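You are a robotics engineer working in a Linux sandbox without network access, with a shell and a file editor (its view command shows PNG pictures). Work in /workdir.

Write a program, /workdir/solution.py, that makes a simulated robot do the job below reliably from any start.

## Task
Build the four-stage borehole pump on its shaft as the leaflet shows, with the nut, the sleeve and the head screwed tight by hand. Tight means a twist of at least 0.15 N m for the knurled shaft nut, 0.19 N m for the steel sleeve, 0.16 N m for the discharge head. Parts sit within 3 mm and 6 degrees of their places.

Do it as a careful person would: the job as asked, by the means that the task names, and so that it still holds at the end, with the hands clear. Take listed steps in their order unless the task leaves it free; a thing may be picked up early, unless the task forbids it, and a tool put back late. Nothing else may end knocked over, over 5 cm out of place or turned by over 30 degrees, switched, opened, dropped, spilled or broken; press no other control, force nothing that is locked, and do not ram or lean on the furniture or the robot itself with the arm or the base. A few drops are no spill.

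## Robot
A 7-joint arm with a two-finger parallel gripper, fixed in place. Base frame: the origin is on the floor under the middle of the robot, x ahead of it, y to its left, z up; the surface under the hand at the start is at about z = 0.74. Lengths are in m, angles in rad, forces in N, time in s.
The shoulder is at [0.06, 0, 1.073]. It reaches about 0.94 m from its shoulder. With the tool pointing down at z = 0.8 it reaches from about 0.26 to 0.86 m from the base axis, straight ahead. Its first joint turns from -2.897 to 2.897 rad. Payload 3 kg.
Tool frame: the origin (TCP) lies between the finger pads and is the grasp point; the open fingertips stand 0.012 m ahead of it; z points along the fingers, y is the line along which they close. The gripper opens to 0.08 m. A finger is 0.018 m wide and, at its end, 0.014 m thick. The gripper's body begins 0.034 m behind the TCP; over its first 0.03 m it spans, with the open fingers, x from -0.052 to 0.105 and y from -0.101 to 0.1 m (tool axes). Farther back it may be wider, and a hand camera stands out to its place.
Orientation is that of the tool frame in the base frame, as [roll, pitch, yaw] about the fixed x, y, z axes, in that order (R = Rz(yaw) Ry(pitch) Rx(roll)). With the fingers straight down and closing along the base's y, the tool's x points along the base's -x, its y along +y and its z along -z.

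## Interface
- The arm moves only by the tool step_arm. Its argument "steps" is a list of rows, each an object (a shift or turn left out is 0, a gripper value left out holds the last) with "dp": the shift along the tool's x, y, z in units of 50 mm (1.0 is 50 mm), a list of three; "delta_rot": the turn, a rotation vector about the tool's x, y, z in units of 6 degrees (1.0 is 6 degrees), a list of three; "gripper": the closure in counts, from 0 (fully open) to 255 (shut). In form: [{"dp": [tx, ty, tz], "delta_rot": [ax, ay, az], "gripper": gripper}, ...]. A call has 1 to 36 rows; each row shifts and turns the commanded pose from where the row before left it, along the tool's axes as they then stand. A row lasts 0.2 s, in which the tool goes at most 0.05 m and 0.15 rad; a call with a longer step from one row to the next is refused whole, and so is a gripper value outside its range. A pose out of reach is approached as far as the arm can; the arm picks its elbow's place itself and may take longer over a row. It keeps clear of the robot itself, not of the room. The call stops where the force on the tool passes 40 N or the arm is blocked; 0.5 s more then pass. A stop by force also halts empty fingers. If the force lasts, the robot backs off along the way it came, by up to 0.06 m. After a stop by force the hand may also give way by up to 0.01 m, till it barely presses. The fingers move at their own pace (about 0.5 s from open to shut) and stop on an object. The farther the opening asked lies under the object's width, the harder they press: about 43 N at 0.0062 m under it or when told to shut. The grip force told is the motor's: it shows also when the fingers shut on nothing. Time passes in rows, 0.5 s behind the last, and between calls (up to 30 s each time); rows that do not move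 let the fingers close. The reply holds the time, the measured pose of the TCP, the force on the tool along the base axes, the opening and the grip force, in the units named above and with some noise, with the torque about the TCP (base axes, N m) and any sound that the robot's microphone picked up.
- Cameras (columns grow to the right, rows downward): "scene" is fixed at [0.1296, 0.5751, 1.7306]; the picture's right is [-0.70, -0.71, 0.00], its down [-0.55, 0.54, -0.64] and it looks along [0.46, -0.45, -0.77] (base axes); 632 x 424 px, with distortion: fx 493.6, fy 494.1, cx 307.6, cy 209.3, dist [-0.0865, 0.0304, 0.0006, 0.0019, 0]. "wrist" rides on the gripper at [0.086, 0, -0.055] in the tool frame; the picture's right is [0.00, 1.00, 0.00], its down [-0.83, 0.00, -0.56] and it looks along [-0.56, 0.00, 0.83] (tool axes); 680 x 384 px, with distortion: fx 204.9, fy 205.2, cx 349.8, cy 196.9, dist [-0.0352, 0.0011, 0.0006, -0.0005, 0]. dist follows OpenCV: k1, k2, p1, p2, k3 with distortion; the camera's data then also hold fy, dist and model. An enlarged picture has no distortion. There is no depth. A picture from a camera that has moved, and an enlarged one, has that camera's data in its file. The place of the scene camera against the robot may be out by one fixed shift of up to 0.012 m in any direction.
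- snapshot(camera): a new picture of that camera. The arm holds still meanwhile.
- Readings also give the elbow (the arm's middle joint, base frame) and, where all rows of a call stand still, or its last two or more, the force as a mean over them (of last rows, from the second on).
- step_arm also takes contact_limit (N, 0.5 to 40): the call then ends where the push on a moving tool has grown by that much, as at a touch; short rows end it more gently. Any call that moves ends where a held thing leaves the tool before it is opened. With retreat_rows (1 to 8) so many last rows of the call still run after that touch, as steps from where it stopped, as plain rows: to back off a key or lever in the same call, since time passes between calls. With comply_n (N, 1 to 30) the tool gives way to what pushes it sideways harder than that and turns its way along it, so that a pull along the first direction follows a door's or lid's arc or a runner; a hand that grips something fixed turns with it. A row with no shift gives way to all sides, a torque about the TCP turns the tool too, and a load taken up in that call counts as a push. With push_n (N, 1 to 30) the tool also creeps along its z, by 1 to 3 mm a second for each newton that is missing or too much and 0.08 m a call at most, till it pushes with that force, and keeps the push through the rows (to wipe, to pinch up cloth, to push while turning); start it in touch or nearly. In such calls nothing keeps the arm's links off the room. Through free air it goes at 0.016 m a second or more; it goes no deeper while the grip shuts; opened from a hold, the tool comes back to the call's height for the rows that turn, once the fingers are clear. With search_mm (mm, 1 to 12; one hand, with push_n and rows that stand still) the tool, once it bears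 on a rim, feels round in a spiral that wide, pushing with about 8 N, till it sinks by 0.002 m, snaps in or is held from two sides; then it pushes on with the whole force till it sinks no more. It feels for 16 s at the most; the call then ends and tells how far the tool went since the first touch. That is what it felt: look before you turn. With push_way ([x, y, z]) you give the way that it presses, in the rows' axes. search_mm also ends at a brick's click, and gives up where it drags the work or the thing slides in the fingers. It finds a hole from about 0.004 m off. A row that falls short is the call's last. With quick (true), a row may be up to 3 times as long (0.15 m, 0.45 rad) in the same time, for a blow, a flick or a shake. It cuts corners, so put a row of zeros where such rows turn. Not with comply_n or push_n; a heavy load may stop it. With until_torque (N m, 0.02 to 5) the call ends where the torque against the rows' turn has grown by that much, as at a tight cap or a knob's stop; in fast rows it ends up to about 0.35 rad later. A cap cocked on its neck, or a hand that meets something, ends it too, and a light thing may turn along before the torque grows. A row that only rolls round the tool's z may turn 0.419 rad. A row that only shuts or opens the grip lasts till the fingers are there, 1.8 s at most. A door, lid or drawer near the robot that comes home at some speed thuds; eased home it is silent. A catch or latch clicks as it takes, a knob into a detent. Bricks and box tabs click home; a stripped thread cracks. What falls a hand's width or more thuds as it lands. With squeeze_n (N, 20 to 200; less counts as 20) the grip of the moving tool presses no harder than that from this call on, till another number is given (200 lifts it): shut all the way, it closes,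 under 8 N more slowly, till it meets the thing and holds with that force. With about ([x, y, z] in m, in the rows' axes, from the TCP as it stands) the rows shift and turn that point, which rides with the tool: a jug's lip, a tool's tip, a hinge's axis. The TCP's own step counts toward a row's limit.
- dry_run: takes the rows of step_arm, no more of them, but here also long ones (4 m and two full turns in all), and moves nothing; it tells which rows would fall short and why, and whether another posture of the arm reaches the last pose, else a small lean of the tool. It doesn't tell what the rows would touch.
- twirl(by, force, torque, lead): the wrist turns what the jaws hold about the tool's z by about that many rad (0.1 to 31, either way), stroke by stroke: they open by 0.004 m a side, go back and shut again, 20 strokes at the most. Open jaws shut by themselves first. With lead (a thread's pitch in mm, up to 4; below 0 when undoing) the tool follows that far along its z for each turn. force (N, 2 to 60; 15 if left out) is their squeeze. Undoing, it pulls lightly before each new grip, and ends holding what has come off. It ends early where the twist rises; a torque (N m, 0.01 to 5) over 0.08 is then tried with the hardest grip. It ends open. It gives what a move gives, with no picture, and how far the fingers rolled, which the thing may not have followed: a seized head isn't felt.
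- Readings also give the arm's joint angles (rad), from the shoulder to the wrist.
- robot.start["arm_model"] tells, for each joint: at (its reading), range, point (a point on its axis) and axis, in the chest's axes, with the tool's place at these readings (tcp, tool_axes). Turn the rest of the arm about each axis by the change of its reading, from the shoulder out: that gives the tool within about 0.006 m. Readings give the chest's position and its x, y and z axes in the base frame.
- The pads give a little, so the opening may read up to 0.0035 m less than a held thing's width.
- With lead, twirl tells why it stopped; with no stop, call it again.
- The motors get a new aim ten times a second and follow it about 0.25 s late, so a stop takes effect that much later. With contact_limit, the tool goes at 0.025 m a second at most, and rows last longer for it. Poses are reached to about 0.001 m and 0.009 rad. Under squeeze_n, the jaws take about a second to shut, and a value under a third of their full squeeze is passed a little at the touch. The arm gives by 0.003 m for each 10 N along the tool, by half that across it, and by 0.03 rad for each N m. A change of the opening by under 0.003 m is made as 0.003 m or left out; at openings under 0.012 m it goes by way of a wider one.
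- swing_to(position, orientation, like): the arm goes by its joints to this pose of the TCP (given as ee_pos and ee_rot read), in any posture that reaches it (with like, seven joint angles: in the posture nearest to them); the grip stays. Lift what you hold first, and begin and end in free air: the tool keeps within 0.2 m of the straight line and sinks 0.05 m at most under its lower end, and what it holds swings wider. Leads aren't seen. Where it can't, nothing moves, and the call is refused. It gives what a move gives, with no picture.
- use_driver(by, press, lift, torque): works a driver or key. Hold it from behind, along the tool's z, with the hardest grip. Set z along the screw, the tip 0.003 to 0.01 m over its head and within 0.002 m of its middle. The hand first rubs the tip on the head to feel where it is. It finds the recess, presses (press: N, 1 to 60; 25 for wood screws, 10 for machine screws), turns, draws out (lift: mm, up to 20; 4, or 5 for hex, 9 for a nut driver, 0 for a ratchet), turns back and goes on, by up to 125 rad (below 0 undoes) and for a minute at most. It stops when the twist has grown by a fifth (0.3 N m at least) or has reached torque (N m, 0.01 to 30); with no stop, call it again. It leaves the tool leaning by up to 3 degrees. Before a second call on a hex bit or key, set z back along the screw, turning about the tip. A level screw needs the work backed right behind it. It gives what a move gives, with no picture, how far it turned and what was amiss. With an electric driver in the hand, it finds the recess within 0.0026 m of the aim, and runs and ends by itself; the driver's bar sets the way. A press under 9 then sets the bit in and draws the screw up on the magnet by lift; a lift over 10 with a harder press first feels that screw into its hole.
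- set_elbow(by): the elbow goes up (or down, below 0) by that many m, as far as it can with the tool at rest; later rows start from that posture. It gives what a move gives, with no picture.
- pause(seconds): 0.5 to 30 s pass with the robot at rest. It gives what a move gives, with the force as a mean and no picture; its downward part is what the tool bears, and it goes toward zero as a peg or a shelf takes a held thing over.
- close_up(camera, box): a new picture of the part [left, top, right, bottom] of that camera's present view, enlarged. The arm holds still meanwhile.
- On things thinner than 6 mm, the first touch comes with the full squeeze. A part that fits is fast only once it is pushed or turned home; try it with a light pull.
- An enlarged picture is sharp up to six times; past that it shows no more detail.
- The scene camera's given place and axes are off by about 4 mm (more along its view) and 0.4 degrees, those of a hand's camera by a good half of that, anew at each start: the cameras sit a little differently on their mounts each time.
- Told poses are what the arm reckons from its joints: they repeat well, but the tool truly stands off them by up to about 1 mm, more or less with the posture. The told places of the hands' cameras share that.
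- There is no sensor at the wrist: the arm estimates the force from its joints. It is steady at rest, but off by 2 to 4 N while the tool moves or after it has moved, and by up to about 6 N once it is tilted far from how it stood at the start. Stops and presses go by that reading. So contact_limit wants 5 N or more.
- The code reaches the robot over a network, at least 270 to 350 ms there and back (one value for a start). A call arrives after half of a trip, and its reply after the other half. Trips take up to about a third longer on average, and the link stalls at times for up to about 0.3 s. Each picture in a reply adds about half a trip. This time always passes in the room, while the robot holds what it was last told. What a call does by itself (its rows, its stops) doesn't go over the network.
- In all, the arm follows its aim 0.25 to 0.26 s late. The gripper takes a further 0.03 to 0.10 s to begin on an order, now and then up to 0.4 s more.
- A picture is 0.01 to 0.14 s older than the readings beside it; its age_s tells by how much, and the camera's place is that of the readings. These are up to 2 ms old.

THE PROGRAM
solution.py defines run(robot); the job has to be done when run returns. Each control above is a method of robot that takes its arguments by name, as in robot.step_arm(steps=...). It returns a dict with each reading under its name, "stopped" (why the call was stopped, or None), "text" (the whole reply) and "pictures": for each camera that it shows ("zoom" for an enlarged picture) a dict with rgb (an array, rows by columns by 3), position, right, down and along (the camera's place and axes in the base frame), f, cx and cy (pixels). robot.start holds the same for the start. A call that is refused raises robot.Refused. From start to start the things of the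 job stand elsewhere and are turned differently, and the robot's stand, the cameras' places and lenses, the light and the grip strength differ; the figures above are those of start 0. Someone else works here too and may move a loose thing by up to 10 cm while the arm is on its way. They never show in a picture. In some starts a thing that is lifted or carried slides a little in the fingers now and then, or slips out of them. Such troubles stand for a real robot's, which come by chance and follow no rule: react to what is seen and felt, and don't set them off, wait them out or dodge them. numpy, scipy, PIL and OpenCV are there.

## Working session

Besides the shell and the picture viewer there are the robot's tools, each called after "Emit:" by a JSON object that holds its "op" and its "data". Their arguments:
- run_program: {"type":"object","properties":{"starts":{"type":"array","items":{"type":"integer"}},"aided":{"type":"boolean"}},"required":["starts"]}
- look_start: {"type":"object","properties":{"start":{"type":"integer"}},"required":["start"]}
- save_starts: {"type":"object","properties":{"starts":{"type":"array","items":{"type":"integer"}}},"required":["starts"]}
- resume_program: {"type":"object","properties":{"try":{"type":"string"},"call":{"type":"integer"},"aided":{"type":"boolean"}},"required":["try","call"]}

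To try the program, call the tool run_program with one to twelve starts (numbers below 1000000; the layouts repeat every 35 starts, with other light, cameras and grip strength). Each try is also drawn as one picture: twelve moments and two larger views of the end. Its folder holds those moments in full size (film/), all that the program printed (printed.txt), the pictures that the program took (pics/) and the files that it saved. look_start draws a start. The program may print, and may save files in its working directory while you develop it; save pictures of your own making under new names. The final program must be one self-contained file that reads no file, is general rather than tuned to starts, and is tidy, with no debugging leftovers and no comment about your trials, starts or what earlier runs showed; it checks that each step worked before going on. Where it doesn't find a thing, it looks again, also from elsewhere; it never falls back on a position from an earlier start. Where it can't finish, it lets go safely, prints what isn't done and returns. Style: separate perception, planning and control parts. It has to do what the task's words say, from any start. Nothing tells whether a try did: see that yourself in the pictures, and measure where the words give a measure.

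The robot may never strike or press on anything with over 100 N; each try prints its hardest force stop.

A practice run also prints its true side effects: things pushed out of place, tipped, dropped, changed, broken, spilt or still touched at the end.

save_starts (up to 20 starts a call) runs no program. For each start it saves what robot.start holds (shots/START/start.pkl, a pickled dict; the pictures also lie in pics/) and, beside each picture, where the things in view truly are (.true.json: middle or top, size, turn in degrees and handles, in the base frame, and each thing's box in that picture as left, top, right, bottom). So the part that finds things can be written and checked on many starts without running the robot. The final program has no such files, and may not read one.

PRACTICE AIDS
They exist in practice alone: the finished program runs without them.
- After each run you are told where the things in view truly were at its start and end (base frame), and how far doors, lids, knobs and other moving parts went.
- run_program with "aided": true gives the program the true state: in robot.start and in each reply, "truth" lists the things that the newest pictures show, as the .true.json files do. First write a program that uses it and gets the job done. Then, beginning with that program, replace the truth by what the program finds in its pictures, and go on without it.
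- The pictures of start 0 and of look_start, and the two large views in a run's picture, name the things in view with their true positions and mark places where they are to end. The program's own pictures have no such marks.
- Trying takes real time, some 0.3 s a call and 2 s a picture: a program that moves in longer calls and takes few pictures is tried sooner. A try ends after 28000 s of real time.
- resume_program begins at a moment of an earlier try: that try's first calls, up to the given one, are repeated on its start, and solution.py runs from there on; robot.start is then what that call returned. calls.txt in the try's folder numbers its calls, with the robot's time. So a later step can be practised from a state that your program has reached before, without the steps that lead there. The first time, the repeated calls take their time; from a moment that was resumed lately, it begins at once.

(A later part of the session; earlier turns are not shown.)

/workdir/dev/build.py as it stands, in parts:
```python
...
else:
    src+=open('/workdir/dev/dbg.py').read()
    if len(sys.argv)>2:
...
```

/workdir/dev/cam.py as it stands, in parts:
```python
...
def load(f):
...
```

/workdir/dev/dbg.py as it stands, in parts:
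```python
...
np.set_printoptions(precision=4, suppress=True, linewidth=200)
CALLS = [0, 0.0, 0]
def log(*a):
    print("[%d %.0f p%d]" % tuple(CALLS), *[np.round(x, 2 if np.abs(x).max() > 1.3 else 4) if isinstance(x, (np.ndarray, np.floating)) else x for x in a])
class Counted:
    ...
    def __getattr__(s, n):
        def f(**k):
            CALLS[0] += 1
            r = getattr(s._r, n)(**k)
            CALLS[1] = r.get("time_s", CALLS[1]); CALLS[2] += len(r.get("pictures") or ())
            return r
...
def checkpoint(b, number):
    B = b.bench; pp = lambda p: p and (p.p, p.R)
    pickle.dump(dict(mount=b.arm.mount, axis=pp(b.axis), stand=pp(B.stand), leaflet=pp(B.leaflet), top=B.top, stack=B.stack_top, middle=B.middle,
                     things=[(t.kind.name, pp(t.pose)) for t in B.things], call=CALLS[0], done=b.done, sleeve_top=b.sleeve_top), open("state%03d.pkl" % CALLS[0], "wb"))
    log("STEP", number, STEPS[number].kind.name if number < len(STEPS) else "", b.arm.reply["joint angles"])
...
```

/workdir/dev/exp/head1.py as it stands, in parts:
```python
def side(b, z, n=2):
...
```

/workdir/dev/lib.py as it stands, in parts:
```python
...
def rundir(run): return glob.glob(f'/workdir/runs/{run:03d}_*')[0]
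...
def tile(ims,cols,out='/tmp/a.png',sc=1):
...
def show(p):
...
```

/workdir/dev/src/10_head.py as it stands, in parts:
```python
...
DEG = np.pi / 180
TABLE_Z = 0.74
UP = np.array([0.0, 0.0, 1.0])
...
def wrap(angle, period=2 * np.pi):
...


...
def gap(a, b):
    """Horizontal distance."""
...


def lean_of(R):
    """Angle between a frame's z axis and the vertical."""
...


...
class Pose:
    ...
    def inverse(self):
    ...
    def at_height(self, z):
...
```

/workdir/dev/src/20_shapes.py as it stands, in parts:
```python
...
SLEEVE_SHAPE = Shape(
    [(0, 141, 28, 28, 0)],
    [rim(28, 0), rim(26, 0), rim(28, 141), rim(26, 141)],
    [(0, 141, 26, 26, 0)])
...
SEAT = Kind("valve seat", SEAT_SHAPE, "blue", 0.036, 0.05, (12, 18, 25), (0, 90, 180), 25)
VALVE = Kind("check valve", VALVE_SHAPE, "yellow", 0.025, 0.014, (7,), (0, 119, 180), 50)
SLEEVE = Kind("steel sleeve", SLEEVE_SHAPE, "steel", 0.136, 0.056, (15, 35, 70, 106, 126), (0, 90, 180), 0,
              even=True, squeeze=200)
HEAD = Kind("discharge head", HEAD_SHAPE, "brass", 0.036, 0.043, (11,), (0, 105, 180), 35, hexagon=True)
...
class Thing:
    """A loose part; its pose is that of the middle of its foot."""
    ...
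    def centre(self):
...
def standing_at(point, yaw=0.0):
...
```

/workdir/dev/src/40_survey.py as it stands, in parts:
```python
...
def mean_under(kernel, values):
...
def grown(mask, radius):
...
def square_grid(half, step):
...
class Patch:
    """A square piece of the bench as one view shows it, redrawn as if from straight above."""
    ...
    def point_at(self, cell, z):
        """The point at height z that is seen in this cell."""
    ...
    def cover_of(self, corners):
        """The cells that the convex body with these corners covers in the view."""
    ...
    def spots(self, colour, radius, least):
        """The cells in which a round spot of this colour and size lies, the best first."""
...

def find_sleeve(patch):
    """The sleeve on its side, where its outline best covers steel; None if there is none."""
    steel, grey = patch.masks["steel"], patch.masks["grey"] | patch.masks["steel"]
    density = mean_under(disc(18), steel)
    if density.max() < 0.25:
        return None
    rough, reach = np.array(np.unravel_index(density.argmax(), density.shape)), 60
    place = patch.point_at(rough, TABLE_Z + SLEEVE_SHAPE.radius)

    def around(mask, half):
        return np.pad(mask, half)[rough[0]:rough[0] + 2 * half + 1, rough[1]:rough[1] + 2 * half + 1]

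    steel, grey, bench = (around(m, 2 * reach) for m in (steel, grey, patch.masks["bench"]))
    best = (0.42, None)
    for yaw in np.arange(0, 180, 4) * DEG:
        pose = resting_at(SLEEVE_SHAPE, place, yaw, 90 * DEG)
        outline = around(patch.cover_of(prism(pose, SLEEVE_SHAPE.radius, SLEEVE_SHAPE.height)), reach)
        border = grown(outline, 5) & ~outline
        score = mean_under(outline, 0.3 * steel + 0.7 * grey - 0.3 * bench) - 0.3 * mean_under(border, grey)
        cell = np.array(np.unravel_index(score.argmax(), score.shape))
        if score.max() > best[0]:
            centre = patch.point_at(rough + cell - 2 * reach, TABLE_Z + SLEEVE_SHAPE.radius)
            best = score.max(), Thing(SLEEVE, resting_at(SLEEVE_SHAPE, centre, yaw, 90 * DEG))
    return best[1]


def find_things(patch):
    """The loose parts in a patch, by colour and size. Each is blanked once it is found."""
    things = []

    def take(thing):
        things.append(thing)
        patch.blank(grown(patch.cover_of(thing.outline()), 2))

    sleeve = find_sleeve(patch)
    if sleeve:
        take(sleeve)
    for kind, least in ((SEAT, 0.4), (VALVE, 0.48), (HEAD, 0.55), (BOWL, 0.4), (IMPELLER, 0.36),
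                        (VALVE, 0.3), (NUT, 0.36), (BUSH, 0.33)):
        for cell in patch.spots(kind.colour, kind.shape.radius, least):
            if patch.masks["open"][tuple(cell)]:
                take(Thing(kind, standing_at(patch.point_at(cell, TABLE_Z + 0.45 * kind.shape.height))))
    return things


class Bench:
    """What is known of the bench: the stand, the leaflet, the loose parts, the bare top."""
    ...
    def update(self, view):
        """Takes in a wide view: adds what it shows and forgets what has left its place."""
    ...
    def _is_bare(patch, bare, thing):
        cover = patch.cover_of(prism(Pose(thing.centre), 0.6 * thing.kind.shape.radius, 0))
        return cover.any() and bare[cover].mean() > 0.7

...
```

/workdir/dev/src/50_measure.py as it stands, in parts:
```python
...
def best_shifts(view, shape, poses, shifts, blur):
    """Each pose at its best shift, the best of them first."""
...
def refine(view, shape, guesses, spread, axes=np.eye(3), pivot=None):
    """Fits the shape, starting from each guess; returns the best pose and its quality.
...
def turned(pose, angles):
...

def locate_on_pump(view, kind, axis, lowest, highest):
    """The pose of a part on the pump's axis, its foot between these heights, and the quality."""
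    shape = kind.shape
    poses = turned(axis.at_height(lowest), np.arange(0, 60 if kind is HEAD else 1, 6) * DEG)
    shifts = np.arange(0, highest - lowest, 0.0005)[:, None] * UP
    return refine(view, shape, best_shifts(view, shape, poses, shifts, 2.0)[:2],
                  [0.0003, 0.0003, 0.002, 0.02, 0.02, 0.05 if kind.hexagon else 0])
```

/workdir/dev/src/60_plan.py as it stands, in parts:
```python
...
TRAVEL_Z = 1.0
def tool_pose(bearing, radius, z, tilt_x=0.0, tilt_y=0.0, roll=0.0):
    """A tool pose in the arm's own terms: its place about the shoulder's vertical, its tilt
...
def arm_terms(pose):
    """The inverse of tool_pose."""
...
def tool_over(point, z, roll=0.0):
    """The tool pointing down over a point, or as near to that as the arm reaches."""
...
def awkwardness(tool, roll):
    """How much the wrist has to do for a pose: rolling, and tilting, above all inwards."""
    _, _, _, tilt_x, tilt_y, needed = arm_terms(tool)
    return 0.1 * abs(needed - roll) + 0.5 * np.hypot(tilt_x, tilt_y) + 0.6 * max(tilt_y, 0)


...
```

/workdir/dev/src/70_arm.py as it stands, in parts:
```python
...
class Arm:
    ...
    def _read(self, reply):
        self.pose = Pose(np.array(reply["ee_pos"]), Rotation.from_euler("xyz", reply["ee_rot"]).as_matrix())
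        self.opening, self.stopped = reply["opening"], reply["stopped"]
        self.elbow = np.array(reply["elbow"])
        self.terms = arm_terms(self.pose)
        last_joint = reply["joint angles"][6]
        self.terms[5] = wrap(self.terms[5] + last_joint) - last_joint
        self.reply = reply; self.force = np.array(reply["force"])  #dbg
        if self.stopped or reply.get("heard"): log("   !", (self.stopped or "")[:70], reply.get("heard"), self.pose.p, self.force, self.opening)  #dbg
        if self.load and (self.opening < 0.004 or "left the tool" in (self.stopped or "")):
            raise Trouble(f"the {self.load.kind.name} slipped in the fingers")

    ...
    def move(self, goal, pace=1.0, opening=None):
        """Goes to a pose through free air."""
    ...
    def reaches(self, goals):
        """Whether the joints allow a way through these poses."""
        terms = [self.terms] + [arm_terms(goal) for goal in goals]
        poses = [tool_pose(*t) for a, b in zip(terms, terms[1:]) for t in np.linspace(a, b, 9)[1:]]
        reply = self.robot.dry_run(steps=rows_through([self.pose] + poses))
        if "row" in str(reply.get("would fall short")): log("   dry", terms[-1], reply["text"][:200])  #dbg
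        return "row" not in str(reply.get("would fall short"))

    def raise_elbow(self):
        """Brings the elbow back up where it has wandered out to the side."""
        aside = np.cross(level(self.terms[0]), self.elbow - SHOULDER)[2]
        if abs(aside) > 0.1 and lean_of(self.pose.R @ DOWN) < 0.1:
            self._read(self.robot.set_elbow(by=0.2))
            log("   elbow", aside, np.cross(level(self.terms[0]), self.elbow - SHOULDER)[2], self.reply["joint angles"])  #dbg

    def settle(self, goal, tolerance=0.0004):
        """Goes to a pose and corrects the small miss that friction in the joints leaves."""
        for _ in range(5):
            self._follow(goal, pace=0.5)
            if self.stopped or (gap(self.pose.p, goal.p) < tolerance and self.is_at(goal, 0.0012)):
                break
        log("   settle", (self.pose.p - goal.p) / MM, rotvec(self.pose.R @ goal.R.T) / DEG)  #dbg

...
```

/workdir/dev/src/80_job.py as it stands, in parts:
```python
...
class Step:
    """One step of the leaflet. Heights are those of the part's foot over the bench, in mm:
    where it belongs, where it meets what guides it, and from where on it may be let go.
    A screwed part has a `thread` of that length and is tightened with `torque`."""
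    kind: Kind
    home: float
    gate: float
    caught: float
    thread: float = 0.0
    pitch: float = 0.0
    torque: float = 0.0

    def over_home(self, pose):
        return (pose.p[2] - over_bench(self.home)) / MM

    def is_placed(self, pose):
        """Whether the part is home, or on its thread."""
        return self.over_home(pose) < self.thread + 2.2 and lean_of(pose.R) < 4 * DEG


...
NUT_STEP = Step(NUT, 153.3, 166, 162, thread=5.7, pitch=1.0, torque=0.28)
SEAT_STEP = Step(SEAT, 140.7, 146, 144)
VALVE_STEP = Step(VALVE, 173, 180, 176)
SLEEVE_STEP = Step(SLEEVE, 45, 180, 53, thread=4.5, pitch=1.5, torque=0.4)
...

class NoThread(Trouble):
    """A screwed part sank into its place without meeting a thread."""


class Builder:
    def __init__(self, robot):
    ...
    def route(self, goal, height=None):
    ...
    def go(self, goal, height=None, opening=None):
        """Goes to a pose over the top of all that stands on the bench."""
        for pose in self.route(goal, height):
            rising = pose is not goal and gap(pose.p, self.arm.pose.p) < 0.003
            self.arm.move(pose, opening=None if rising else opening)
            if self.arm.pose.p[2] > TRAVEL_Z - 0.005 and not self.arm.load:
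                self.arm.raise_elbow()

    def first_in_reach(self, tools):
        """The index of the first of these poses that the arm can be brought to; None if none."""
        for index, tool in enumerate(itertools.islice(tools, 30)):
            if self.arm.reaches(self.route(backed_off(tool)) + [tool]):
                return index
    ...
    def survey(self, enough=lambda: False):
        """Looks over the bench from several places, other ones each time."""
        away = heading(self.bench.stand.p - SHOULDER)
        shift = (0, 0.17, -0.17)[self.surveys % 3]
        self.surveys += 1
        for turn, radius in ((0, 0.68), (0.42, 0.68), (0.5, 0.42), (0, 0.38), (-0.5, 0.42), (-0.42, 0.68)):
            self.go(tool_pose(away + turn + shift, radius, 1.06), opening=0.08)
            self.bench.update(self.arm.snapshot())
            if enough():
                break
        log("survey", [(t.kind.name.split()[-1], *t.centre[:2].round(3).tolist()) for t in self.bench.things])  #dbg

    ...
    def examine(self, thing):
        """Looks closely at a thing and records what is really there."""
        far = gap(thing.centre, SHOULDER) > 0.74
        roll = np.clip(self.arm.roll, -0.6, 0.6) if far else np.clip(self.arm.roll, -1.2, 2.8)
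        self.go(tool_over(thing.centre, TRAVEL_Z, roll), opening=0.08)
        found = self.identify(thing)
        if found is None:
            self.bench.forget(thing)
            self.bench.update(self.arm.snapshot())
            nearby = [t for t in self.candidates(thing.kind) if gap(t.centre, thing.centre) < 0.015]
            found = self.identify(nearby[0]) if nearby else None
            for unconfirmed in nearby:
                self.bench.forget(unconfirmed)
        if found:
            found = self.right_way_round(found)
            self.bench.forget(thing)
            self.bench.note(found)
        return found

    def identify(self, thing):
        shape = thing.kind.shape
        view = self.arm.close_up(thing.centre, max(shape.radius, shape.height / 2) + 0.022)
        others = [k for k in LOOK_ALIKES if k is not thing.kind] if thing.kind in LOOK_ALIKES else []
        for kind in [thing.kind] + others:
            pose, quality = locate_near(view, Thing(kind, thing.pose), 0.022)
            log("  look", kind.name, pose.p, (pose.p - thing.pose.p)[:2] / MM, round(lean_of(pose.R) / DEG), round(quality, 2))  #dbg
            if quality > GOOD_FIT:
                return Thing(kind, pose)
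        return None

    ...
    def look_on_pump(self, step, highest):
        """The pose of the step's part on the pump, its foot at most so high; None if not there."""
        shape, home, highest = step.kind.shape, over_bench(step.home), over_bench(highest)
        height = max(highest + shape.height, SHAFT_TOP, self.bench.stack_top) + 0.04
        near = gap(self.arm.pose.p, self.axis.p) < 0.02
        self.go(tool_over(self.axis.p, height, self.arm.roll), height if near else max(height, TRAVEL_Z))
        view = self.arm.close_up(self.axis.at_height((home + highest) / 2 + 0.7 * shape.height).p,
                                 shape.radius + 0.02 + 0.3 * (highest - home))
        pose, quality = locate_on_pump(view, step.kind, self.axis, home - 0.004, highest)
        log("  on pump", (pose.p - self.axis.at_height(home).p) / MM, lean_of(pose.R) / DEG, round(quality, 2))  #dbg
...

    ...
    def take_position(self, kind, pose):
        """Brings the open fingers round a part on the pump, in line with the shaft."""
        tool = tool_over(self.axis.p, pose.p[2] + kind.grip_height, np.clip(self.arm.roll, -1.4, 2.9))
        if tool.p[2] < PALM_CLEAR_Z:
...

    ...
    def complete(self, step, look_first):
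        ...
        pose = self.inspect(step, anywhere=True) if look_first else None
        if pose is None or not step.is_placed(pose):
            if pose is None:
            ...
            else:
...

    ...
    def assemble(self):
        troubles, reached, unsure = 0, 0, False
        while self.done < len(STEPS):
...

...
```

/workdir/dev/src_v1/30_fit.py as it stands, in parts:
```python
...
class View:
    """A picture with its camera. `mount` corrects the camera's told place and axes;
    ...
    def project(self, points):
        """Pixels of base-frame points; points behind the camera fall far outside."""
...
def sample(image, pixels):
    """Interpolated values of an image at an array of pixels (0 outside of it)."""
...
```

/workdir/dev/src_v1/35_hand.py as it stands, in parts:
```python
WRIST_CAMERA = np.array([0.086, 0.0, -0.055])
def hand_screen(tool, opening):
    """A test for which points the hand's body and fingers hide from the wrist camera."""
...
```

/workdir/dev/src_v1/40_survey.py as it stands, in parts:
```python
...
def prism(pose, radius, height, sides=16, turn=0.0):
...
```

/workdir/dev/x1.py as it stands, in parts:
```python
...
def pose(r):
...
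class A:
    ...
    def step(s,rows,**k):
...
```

Emit:
{"op": "resume_program", "data": {"try": "014_start0", "call": 407}}

```text
start 0: the program ran to its end; ended at 2415 s after 689 calls; force stops 0; side effects: none; picture: runs/018_start0/film.png
truly, at the start (base frame, m): stage impeller middle [0.402, 0.199, 0.751], turned 1.0 degrees; diffuser bowl middle [0.645, -0.311, 0.751], turned 102.0 degrees; stage impeller middle [0.703, 0.239, 0.751], turned -90.0 degrees; diffuser bowl middle [0.811, -0.159, 0.751], turned -10.0 degrees; stage impeller middle [0.553, -0.101, 0.751], turned -120.0 degrees; diffuser bowl middle [0.815, -0.275, 0.751], turned 4.0 degrees; stage impeller middle [0.788, 0.467, 0.751], turned 145.0 degrees; diffuser bowl middle [0.685, -0.169, 0.751], turned 63.0 degrees; shaft bush middle [0.543, 0.178, 0.746], turned 46.0 degrees; valve seat middle [0.501, 0.114, 0.758], turned 88.0 degrees; check valve middle [0.774, 0.327, 0.752], turned 113.0 degrees; knurled shaft nut middle [0.735, 0.165, 0.746], turned -165.0 degrees; steel sleeve middle [0.54, -0.221, 0.768], turned 14.0 degrees; discharge head middle [0.733, -0.046, 0.759], turned 142.0 degrees
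truly, at the end (base frame, m): diffuser bowl middle [0.655, 0.099, 0.87], turned 145.0 degrees; diffuser bowl middle [0.655, 0.1, 0.826], turned 13.0 degrees; diffuser bowl middle [0.655, 0.1, 0.848], turned 35.0 degrees; diffuser bowl middle [0.655, 0.1, 0.804], turned 88.0 degrees; valve seat middle [0.652, 0.102, 0.899], turned 129.0 degrees; check valve middle [0.652, 0.102, 0.925], turned 155.0 degrees; steel sleeve middle [0.464, 0.238, 0.811], turned 81.0 degrees; discharge head middle [0.522, -0.093, 0.759], turned 139.0 degrees
40, in assemble
    self.complete(STEPS[self.done], unsure)
    ~~~~~~~~~~~~~^^^^^^^^^^^^^^^^^^^^^^^^^^
  File "solution.py", line 1611, in complete
    self.fetch(step.kind)
    ~~~~~~~~~~^^^^^^^^^^^
  File "solution.py", line 1497, in fetch
    if self.pick(self.sight(kind, first=thing)):
                 ~~~~~~~~~~^^^^^^^^^^^^^^^^^^^
  File "solution.py", line 1380, in sight
    raise Trouble(f"no {kind.name} was found")
<run_path>.Trouble: no steel sleeve was found

END [1096, 2414.0, 300]
```

```bash
cd /workdir; cut -c1-230 runs/018_start0/printed.txt | head -90
```

```text
[409 0 p1] {'stopped': None, 'text': 'every row is in reach', 'every row is in reach': '', 'pictures': {}}
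[409 0 p1] STEP 13 discharge head [0.377, 0.274, -0.222, 1.984, 0.073, 0.887, 0.733]
[412 950 p2]   look discharge head [ 0.7318 -0.0453  0.74  ] [ 3.78 -0.15] 0 0.97
[413 950 p2]   grasp [-0.0673  0.6734  0.776   0.     -0.     -1.1287] True 0.061 0.0
[416 956 p3]   hover [-0.0738 -0.2441] 0.98
[417 960 p3]    feel [-0.3633  0.5304 -0.1   ] [-0.4  0.7 -0.7]
[418 962 p3]    grip 0.0421 26.1
[422 969 p4]   in hand [-1.0564 -0.6596  0.0831] [ 0.077   0.2175 -0.0596] 0.93
[423 971 p4]    settle [ 0.1585 -0.1488  0.2241] [ 0.1427  0.3125 -0.0532]
[424 973 p4]    feel [-0.3415  0.1512 -0.2759] [-1.8  0.5 -1.9]
[425 974 p4]    settle [0.1585 0.0512 0.6241] [-0.1758 -0.0937  0.4621]
[426 976 p4]    feel [ 0.1585 -0.1488  0.7241] [-2.2  0.1  1. ]
[426 976 p4]   foot at 179.02
[429 978 p5]   on pump [ 0.1171 -0.2426 -0.2463] 0.06310706974439241 0.95
[431 983 p5]    feel [-0.078   0.4428  0.3463] [-1.4  1.7  0.9]
[436 988 p5]    settle [-0.978   0.1428  0.1463] [ 0.0705 -0.0579 -0.0105]
[437 990 p5]    grip 0.0421 25.9
[438 992 p5]    feel [ 0.3    -0.8    -0.3463] [-1.4  0.7 -1.7]
[439 992 p5]   set down [-0.1982  0.4693  0.776   0.0006  0.0003 -1.0487] 0
[443 999 p6]   in hand [ 0.5826 -1.054   0.0923] [ 0.0573  0.3957 -0.0417] 0.95
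[444 1002 p6]    feel [0.1296 0.0845 0.4342] [ 0.   0.6 -1.6]
[450 1012 p7]   on pump [ 0.0863  0.0337 -0.3199] 0.12474233606392106 0.85
[452 1016 p7]    feel [-0.078   0.2428 -0.3801] [-1.3  0.3  2.6]
[453 1017 p7]    settle [-0.278   0.2428 -0.3801] [-0.5133 -0.0099 -0.0224]
[454 1084 p7]    twirl [0.6544 0.0998 0.9249] 0.071 -17.453 6
[455 1144 p7]    ! it has come off its thread and is still held None [0.6543 0.0992 0.9313] [-1.5  1.1 -3.1] 0.0559
[455 1144 p7]    twirl [0.6543 0.0992 0.9313] 0.0559 -12.566 5
[456 1145 p7]    grip 0.0559 42.7
[457 1152 p7]    feel [0.  0.5 1.9] [-0.3  2.9 -2.2]
[458 1152 p7]   set down [ 0.53  0.47  0.88 -0.    0.    3.14] 180
[462 1159 p8]   in hand [0.17 0.22 1.8 ] [-0.2545 -0.8103 -0.0089] 0.89
[463 1162 p8]    ! stopped in row 4: the force on the tool changed by as much as was aske None [0.4646 0.2376 0.8779] [-2.   1.7 -2.7] 0.0559
[463 1162 p8]    feel [-0.58 -0.5   2.91] [-2.   1.7 -2.7]
[465 1166 p8] STEP 10 valve seat [-0.777, -0.037, 1.312, 2.48, 0.059, 0.675, -3.187]
[468 1176 p8]    elbow 0.148 0.0498 [-2.531, -0.475, 2.587, 1.515, 0.26, 1.225, -0.15]
[475 1189 p11]    elbow -0.1546 -0.0754 [-2.515, 0.55, 2.709, 2.595, -0.246, 1.073, 0.195]
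[478 1194 p12]    elbow -0.1545 -0.0884 [-2.815, 0.466, 2.522, 2.487, -0.305, 1.059, 0.251]
[481 1198 p14] survey [('bowl', 0.53, 0.35), ('head', 0.517, -0.092)]
[489 1215 p17]    elbow -0.1559 -0.0873 [-2.283, 0.565, 2.653, 2.592, -0.283, 1.087, 0.236]
[492 1220 p18]    elbow -0.1295 -0.0798 [-2.693, 0.449, 2.566, 2.487, -0.274, 1.051, 0.218]
[495 1224 p20] survey [('head', 0.517, -0.093)]
[501 1236 p22]    elbow -0.1016 -0.08 [-2.03, 0.45, 2.562, 2.491, -0.284, 1.047, 0.223]
[504 1241 p23]    elbow -0.1473 -0.0721 [-2.709, 0.548, 2.735, 2.597, -0.237, 1.07, 0.195]
[507 1247 p24]    elbow -0.1763 -0.1161 [-2.824, 0.524, 2.379, 2.484, -0.401, 1.087, 0.328]
[510 1252 p25]    elbow 0.1146 0.1097 [-2.789, -0.675, 2.087, 1.491, 0.597, 1.326, -0.33]
[511 1252 p26] survey [('bowl', 0.522, 0.37), ('head', 0.516, -0.093)]
[513 1258 p26]    elbow 0.1003 0.0625 [-2.442, -0.508, 2.466, 1.506, 0.323, 1.243, -0.183]
[520 1271 p29]    elbow -0.1523 -0.0744 [-2.525, 0.552, 2.719, 2.595, -0.246, 1.075, 0.202]
[523 1276 p30]    elbow -0.1539 -0.0822 [-2.848, 0.456, 2.555, 2.487, -0.286, 1.054, 0.229]
[526 1280 p32] survey [('bowl', 0.53, 0.346), ('head', 0.517, -0.092)]
[534 1297 p35]    elbow -0.1522 -0.0729 [-2.367, 0.548, 2.73, 2.597, -0.243, 1.072, 0.197]
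[537 1303 p36]    elbow -0.1321 -0.0818 [-2.679, 0.45, 2.552, 2.485, -0.274, 1.056, 0.223]
[540 1307 p38] survey [('head', 0.517, -0.093)]
Step 11: no valve seat was found.
[540 1307 p38] STEP 10 valve seat [-2.55, -0.579, 2.265, 1.504, 0.45, 1.272, -0.255]
[543 1312 p39]   on pump [ 0.2599 -0.2097 -0.3668] 0.21004173936022488 0.87
[543 1312 p39] STEP 11 check valve [-2.173, -0.372, 2.279, 1.962, 0.346, 0.956, -0.23]
[552 1329 p42]    elbow -0.149 -0.0712 [-2.712, 0.55, 2.735, 2.599, -0.236, 1.073, 0.199]
[555 1334 p43]    elbow -0.1776 -0.1185 [-2.812, 0.529, 2.37, 2.478, -0.412, 1.093, 0.328]
[558 1340 p44]    elbow 0.1143 0.1085 [-2.796, -0.674, 2.098, 1.484, 0.59, 1.33, -0.323]
[559 1340 p45] survey [('bowl', 0.522, 0.37), ('head', 0.516, -0.093)]
[561 1345 p45]    elbow 0.1253 0.0242 [-0.665, -0.171, 0.461, 2.445, 0.098, 0.845, -0.077]
[562 1345 p46]   look discharge head [ 0.5199 -0.0927  0.74  ] [3.64 0.7 ] 0 0.94
[568 1359 p48]    elbow 0.11 0.0396 [0.344, -0.396, 0.309, 2.501, 0.136, 1.016, -0.108]
[575 1370 p52] survey [('bowl', 0.53, 0.35), ('head', 0.517, -0.092)]
[577 1374 p53]   look discharge head [ 0.5199 -0.0927  0.74  ] [ 3.15 -0.33] 0 0.94
[589 1398 p59] survey [('head', 0.517, -0.093)]
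[591 1401 p60]   look discharge head [ 0.5197 -0.0925  0.74  ] [2.73 0.73] 0 0.94
[603 1424 p66] survey [('bowl', 0.522, 0.37), ('head', 0.516, -0.093)]
[605 1428 p67]   look discharge head [ 0.5199 -0.0926  0.74  ] [3.6  0.79] 0 0.95
[617 1452 p73] survey [('bowl', 0.53, 0.346), ('head', 0.517, -0.092)]
[619 1455 p74]   look discharge head [ 0.5199 -0.0927  0.74  ] [ 3.22 -0.29] 0 0.94
Step 12: no check valve was found.
[619 1455 p74] STEP 11 check valve [-0.068, -0.15, -0.127, 2.44, -0.03, 0.85, 0.028]
[622 1461 p75]   on pump [-0.2159  0.1431  0.4411] 0.15170364908334802 0.95
[622 1461 p75] STEP 12 steel sleeve [0.12, 0.246, 0.047, 1.977, -0.012, 0.909, 0.012]
[635 1484 p81] survey [('head', 0.517, -0.093)]
[647 1506 p87] survey [('bowl', 0.522, 0.37), ('head', 0.516, -0.093)]
[659 1529 p93] survey [('bowl', 0.532, 0.348), ('head', 0.517, -0.092)]
[671 1554 p99] survey [('head', 0.517, -0.091)]
[683 1576 p105] survey [('bowl', 0.522, 0.37), ('head', 0.516, -0.093)]
Step 13: no steel sleeve was found.
[683 1576 p105] STEP 12 steel sleeve [-0.103, 0.452, -0.4, 1.51, 0.185, 1.222, -0.105]
[686 1582 p106]   on pump [ 0.9   0.39 -9.48] 1.0469717952692323 0.61
[688 1587 p106]    feel [-0.478   0.1428 -0.623 ] [-0.4  1.1  0.1]
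[691 1590 p106]    settle [-0.278  -0.1572  0.377 ] [ 0.0422 -0.1091  0.4567]
[692 1656 p106]    twirl [0.6546 0.0989 0.9142] 0.074 17.977 7
[694 1658 p107]   on pump [-0.3197 -0.2201 -0.6715] 0.3175773512383476 0.2
[696 1660 p108]   on pump [-0.02 -0.15 -3.93] 0.23044582747472023 0.54
Step 13: the steel sleeve did not come tight.
```

View /workdir/runs/018_start0/film.png

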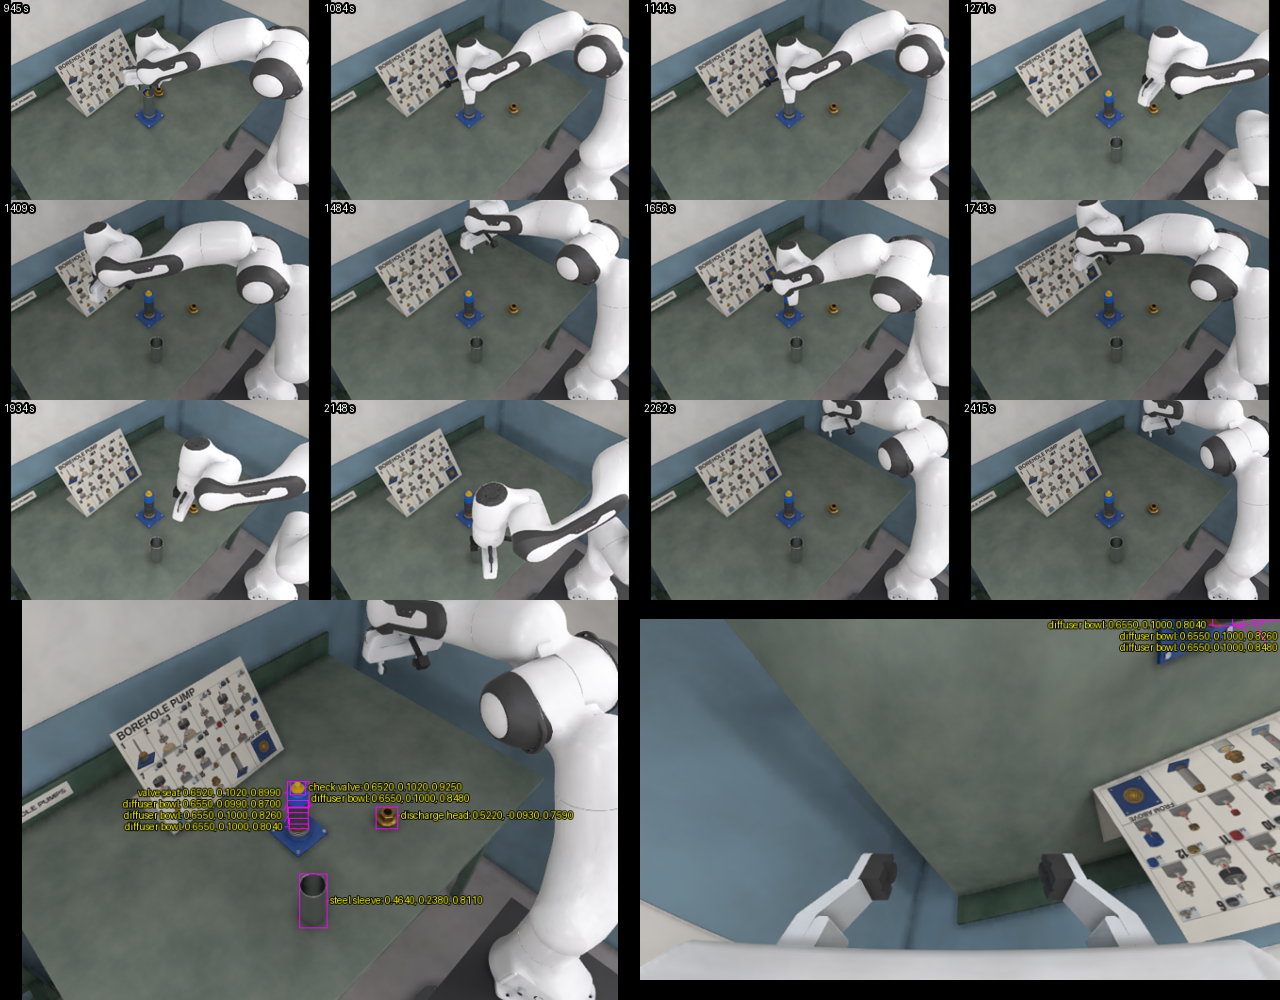

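```bash
cd /workdir && cat > /tmp/t12.py <<'E'
exec(open('/workdir/dev/lib.py').read())
d=pickle.load(open(rundir(14)+'/state13.pkl','rb'))
fs=sorted(glob.glob(rundir(18)+'/pics/*_wrist.png'),key=lambda f:int(os.path.basename(f).split('_')[0]))[1:19]
ims=[]
for f in fs:
    v=View(load(f),d['mount']); tool=v.told@Pose(WRIST_CAMERA,np.array([[0,1,0],[-.83,0,-.56],[-.56,0,.83]]).T).inverse()
    v.screen=hand_screen(tool,.08)
    S=np.array([.464,.238,.881]); eye=v.pose.p
    if gap(eye,S)>.25: continue
    c=eye+(S-eye)*(eye[2]-.75)/(eye[2]-.881)
    p=Patch(v,c,.16); im=show(p)
    raw=sample(v.rgb,v.project(p.points))
    ims+= [raw,im]
    print(os.path.basename(f),round(gap(eye,S),3),[[((p.point_at(c,.881)-S)[:2]*1e3).round().tolist() for c in p.spots(col,r,.2)[:2]] for col,r in (('dark',.035),('grey',.04))])
tile(ims[:16],8)
E
python3 /tmp/t12.py
```

```text
526_wrist.png 0.229 [[], []]
528_wrist.png 0.129 [[], []]
530_wrist.png 0.145 [[], [[3.0, -1.0], [83.0, -85.0]]]
533_wrist.png 0.22 [[[1.0, 3.0]], [[-3.0, -1.0]]]
540_wrist.png 0.162 [[], []]
543_wrist.png 0.173 [[], []]
545_wrist.png 0.181 [[[4.0, -1.0], [89.0, -95.0]], [[3.0, -1.0], [75.0, -89.0]]]
548_wrist.png 0.188 [[[3.0, 4.0]], [[0.0, 1.0]]]
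557_wrist.png 0.14 [[], []]
560_wrist.png 0.135 [[], [[3.0, 0.0]]]
```

View /tmp/a.png

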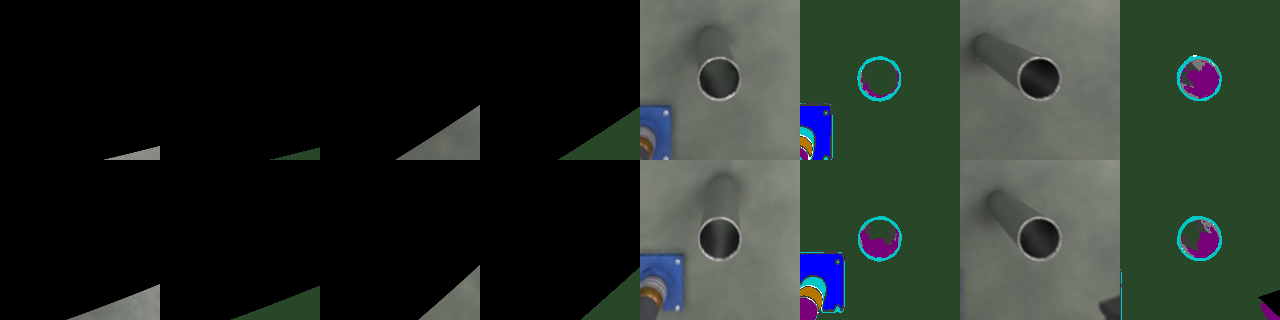

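```bash
cd /workdir && python3 - <<'E'
f='dev/src/40_survey.py'; s=open(f).read()
s=s.replace('''def find_sleeve(patch):''','''def find_standing_sleeve(patch):
    """The sleeve on its end. Its wall mirrors the bench; only its rim shows, as a thin ring."""
    top = TABLE_Z + SLEEVE_SHAPE.height
    eye = patch.view.pose.p[2]
    radius = 0.027 / patch.CELL * (eye - patch.HEIGHT) / (eye - top)
    steel = patch.masks["steel"]
    size = int(radius) + 8

    def on_ring(ring_radius, mask):
        ring = cv2.circle(np.zeros((2 * size + 1,) * 2, np.uint8), (size, size), round(ring_radius), 1)
        return mean_under(ring, mask)

    score = on_ring(radius, grown(steel, 1)) - on_ring(radius - 6, steel) - on_ring(radius + 6, steel)
    if score.max() < 0.65:
        return None
    return Thing(SLEEVE, standing_at(patch.point_at(np.unravel_index(score.argmax(), score.shape), top)))


def find_lying_sleeve(patch):''')
s=s.replace("    sleeve = find_sleeve(patch)\n","    sleeve = find_standing_sleeve(patch) or find_lying_sleeve(patch)\n")
s=s.replace('''        cover = patch.cover_of(prism(Pose(thing.centre), 0.6 * thing.kind.shape.radius, 0))
        return cover.any() and bare[cover].mean() > 0.7''','''        shape = thing.kind.shape
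        top = thing.centre + abs(thing.pose.R[2, 2]) * shape.height / 2 * UP
        cover = patch.cover_of(prism(Pose(top), shape.radius, 0))
        return cover.any() and bare[cover].mean() > 0.87''')
open(f,'w').write(s)

f='dev/src/50_measure.py'; s=open(f).read()
i=s.index('def locate_on_pump')
s=s[:i]+'''def locate_on_pump(view, kind, axis, play, lowest, highest):
    """The pose of a part within `play` of the pump's axis, its foot between two heights, and
    the quality of the fit."""
    shape = kind.shape
    poses = turned(axis.at_height(lowest), np.arange(0, 60 if kind is HEAD else 1, 6) * DEG)
    heights = np.arange(0, highest - lowest, 0.0007)[:, None] * UP
    shifts = (heights[:, None] + square_grid(play, 0.001)).reshape(-1, 3)
    sideways = max(play / 2, 0.0003)
    pose, quality = refine(view, shape, best_shifts(view, shape, poses, shifts, 2.0)[:2],
                           [sideways, sideways, 0.002, 0.02, 0.02, 0.05 if kind.hexagon else 0])
    return pose, quality * (pose.p[2] > lowest)
'''
open(f,'w').write(s)

f='dev/src/70_arm.py'; s=open(f).read()
i=s.index('    def raise_elbow'); j=s.index('    def settle')
s=s[:i]+'''    def straighten(self):
        """Brings the arm back to its usual posture where its elbow has wandered to the side."""
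        if abs(self.joints[2]) > 0.7:
            bearing, radius, z, _, _, roll = self.terms
            self.move(tool_pose(bearing, np.clip(radius, 0.45, 0.68), max(z, 1.08), roll=np.clip(roll, -1.2, 2.4)))
            self._read(self.robot.swing_to(
                position=self.pose.p.tolist(), orientation=Rotation.from_matrix(self.pose.R).as_euler("xyz").tolist(),
                like=[bearing, 0.1, 0, 2.0, 0, 1.0, -self.roll]))
            log("   swung", self.joints)  #dbg

'''+s[j:]
s=s.replace('''        self.elbow = np.array(reply["elbow"])
        self.terms = arm_terms(self.pose)
        last_joint = reply["joint angles"][6]
        self.terms[5] = wrap(self.terms[5] + last_joint) - last_joint
''','''        self.joints = np.array(reply["joint angles"])
        self.terms = arm_terms(self.pose)
        self.terms[5] = wrap(self.terms[5] + self.joints[6]) - self.joints[6]
''')
s=s.replace('''        if "row" in str(reply.get("would fall short")): log("   dry", terms[-1], reply["text"][:200])  #dbg
        return "row" not in str(reply.get("would fall short"))''','''        if "would fall short" in reply: log("   dry", terms[-1], reply["text"][:200])  #dbg
        return "would fall short" not in reply''')
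open(f,'w').write(s)

f='dev/src/60_plan.py'; s=open(f).read()
s=s.replace("    return 0.1 * abs(needed - roll) + 0.5","    return 0.1 * abs(needed - roll) + 0.4 * max(abs(needed - 0.6) - 1.8, 0) + 0.5").replace(''' + 0.5 * np.hypot(tilt_x, tilt_y) + 0.6 * max(tilt_y, 0)''','''
            + 0.5 * np.hypot(tilt_x, tilt_y) + 0.6 * max(tilt_y, 0))''').replace("    return 0.1 * abs(needed - roll)","    return (0.1 * abs(needed - roll)")
open(f,'w').write(s)

f='dev/src/80_job.py'; s=open(f).read()
s=s.replace('''        for pose in self.route(goal, height):
            rising = pose is not goal and gap(pose.p, self.arm.pose.p) < 0.003
            self.arm.move(pose, opening=None if rising else opening)
            if self.arm.pose.p[2] > TRAVEL_Z - 0.005 and not self.arm.load:
                self.arm.raise_elbow()
''','''        for pose in self.route(goal, height):
            rising = pose is not goal and gap(pose.p, self.arm.pose.p) < 0.003
            self.arm.move(pose, opening=None if rising else opening)

    def look_from(self, viewpoint):
        """Takes the empty, open hand to a pose high over the bench."""
        self.go(viewpoint, opening=0.08)
        if self.arm.straighten():
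            self.go(viewpoint)
''')
s=s.replace("self.go(tool_pose(away + turn + shift, radius, 1.06), opening=0.08)","self.look_from(tool_pose(away + turn + shift, radius, 1.06))")
s=s.replace("self.go(tool_over(thing.centre, TRAVEL_Z, roll), opening=0.08)","self.look_from(tool_over(thing.centre, TRAVEL_Z, roll))")
s=s.replace("np.clip(self.arm.roll, -1.2, 2.8)","np.clip(self.arm.roll, -1.2, 2.4)").replace("np.clip(self.arm.roll, -1.4, 2.9)","np.clip(self.arm.roll, -1.2, 2.4)")
s=s.replace('''    where it belongs, where it meets what guides it, and from where on it may be let go.
    A screwed part has a `thread` of that length and is tightened with `torque`."""''','''    where it belongs, where it meets what guides it, and from where on it may be let go.
    A screwed part has a `thread` of that length and is tightened with `torque`. A `loose`
    part only stands on the one below, and can be pushed aside or off."""''')
s=s.replace("    torque: float = 0.0\n","    torque: float = 0.0\n    loose: bool = False\n")
s=s.replace('''    def is_placed(self, pose):
        """Whether the part is home, or on its thread."""
        return self.over_home(pose) < self.thread + 2.2 and lean_of(pose.R) < 4 * DEG''','''    def is_placed(self, pose, axis):
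        """Whether the part is home, or on its thread."""
        return (self.over_home(pose) < self.thread + 2.2 and lean_of(pose.R) < 4 * DEG
                and gap(pose.p, axis.p) < 0.0016)''')
s=s.replace("step.is_placed(pose)","step.is_placed(pose, self.axis)")
s=s.replace("Step(SEAT, 140.7, 146, 144)","Step(SEAT, 140.7, 146, 144, loose=True)").replace("Step(VALVE, 173, 180, 176)","Step(VALVE, 173, 180, 176, loose=True)")
s=s.replace("locate_on_pump(view, step.kind, self.axis, home - 0.004, highest)","locate_on_pump(view, step.kind, self.axis, 0.005 * step.loose, home - 0.003, highest)")
s=s.replace("troubles, reached, unsure = 0, 0, False","troubles, reached, unsure = 0, self.done, False")
s=s.replace('''class NoThread(Trouble):
    """A screwed part sank into its place without meeting a thread."""


''','')
open(f,'w').write(s)
f='dev/src/70_arm.py'; s=open(f).read()
s=s.replace('''        """Brings the arm back to its usual posture where its elbow has wandered to the side."""
        if abs(self.joints[2]) > 0.7:
''','''        """Brings the elbow back where it has wandered to the side; tells whether it had."""
        wandered = abs(self.joints[2]) > 0.7
        if wandered:
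''').replace('''            log("   swung", self.joints)  #dbg
''','''            log("   swung", self.joints)  #dbg
        return wandered
''')
open(f,'w').write(s)
f='dev/dbg.py'; s=open(f).read()
s=s.replace('''            r = getattr(s._r, n)(**k)
''','''            if GUARD[1] > 4 + GUARD[0]: raise RuntimeError("guard")
            r = getattr(s._r, n)(**k)
''').replace("CALLS = [0, 0.0, 0]\n","""CALLS = [0, 0.0, 0]; GUARD = [0, 0]
_survey = Builder.survey
def _counted_survey(self, *a, **k):
    GUARD[1] += 1; return _survey(self, *a, **k)
Builder.survey = _counted_survey
""").replace("    B = b.bench; pp =","    if number != getattr(b, '_last', None): GUARD[0] = GUARD[1]\n    b._last = number\n    B = b.bench; pp =")
open(f,'w').write(s)
E
cat >> /tmp/t12.py <<'E'
B=Bench(Pose(*d['stand']),Pose(*d['leaflet'])); B.stack_top=.937
for f in fs:
    v=View(load(f),d['mount']); tool=v.told@Pose(WRIST_CAMERA,np.array([[0,1,0],[-.83,0,-.56],[-.56,0,.83]]).T).inverse()
    v.screen=hand_screen(tool,.08); B.update(v); print([(t.kind.name,t.centre.round(3).tolist()) for t in B.things])
E
python3 /tmp/t12.py | tail -18; sed -i 's/locate_on_pump(v,st.kind,axis,home-.006,home+.03)/locate_on_pump(v,st.kind,axis,.005*st.loose,home-.003,home+.012); s2=STEPS[k]; h2=over_bench(s2.home); p2,q2=locate_on_pump(v,s2.kind,axis,.005*s2.loose,h2-.003,h2+.012); p3,q3=locate_on_pump(v,s2.kind,axis,.005*s2.loose,h2-.003,over_bench(max(s2.gate,166)+2)); print("   next absent",round(q2,2),round(q3,2))/; s/for n in (473,492,504,509,527,532):/for n in ():/' /tmp/t9.py; python3 /tmp/t9.py
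```

```text
[]
[]
[('steel sleeve', [0.46, 0.237, 0.81]), ('discharge head', [0.52, -0.092, 0.759])]
[('steel sleeve', [0.461, 0.236, 0.81]), ('discharge head', [0.516, -0.091, 0.759])]
[('steel sleeve', [0.461, 0.236, 0.81]), ('discharge head', [0.517, -0.092, 0.759])]
[('steel sleeve', [0.461, 0.236, 0.81]), ('discharge head', [0.517, -0.092, 0.759])]
[('steel sleeve', [0.461, 0.236, 0.81]), ('discharge head', [0.517, -0.092, 0.759])]
[('steel sleeve', [0.461, 0.236, 0.81]), ('discharge head', [0.517, -0.092, 0.759])]
[('discharge head', [0.517, -0.092, 0.759]), ('steel sleeve', [0.461, 0.237, 0.81])]
[('steel sleeve', [0.46, 0.236, 0.81]), ('discharge head', [0.518, -0.092, 0.759])]
[('steel sleeve', [0.462, 0.239, 0.81]), ('discharge head', [0.517, -0.093, 0.759])]
[('steel sleeve', [0.462, 0.239, 0.81]), ('discharge head', [0.517, -0.093, 0.759])]
[('steel sleeve', [0.462, 0.239, 0.81]), ('discharge head', [0.517, -0.093, 0.759])]
[('steel sleeve', [0.462, 0.239, 0.81]), ('discharge head', [0.517, -0.093, 0.759])]
[('steel sleeve', [0.46, 0.236, 0.81]), ('discharge head', [0.518, -0.091, 0.759])]
[('steel sleeve', [0.462, 0.237, 0.81]), ('discharge head', [0.516, -0.092, 0.759])]
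[('steel sleeve', [0.462, 0.237, 0.81]), ('discharge head', [0.516, -0.093, 0.759])]
[('steel sleeve', [0.462, 0.237, 0.81]), ('discharge head', [0.516, -0.093, 0.759])]
[0.6536 0.1    0.74  ]
   next absent 0.0 0.0
62 stage impeller [0.01 0.03 0.41] 0.03 0.76
   next absent 0.35 0.35
95 diffuser bowl [0.68 0.18 0.24] 0.32 0.81
   next absent 0.39 0.39
121 stage impeller [ 0.1  -0.15  0.15] 0.11 0.77
   next absent 0.3 0.3
147 diffuser bowl [ 0.07 -0.78 -0.65] 0.62 0.74
   next absent 0.41 0.41
174 stage impeller [-0.18 -0.19 -0.36] 0.48 0.81
   next absent 0.39 0.39
214 diffuser bowl [0.21 0.55 0.39] 0.62 0.79
   next absent 0.27 0.27
254 stage impeller [ 0.15 -0.24  0.43] 0.06 0.76
   next absent 0.46 0.46
280 diffuser bowl [ 0.11 -0.17 -0.24] 0.21 0.76
   next absent 0.33 0.33
301 shaft bush [-0.12 -0.08  0.45] 0.77 0.87
   next absent 0.26 0.26
332 shaft nut [-0.11  0.01 -0.02] 0.12 0.92
   next absent 0.42 0.42
373 valve seat [-0.33 -0.13 -0.34] 0.19 1.0
   next absent 0.0 0.0
397 check valve [-0.84  0.58  0.99] 0.06 0.93
   next absent 0.49 0.49
459 steel sleeve [ 0.13  0.08 -0.14] 0.15 0.83
```

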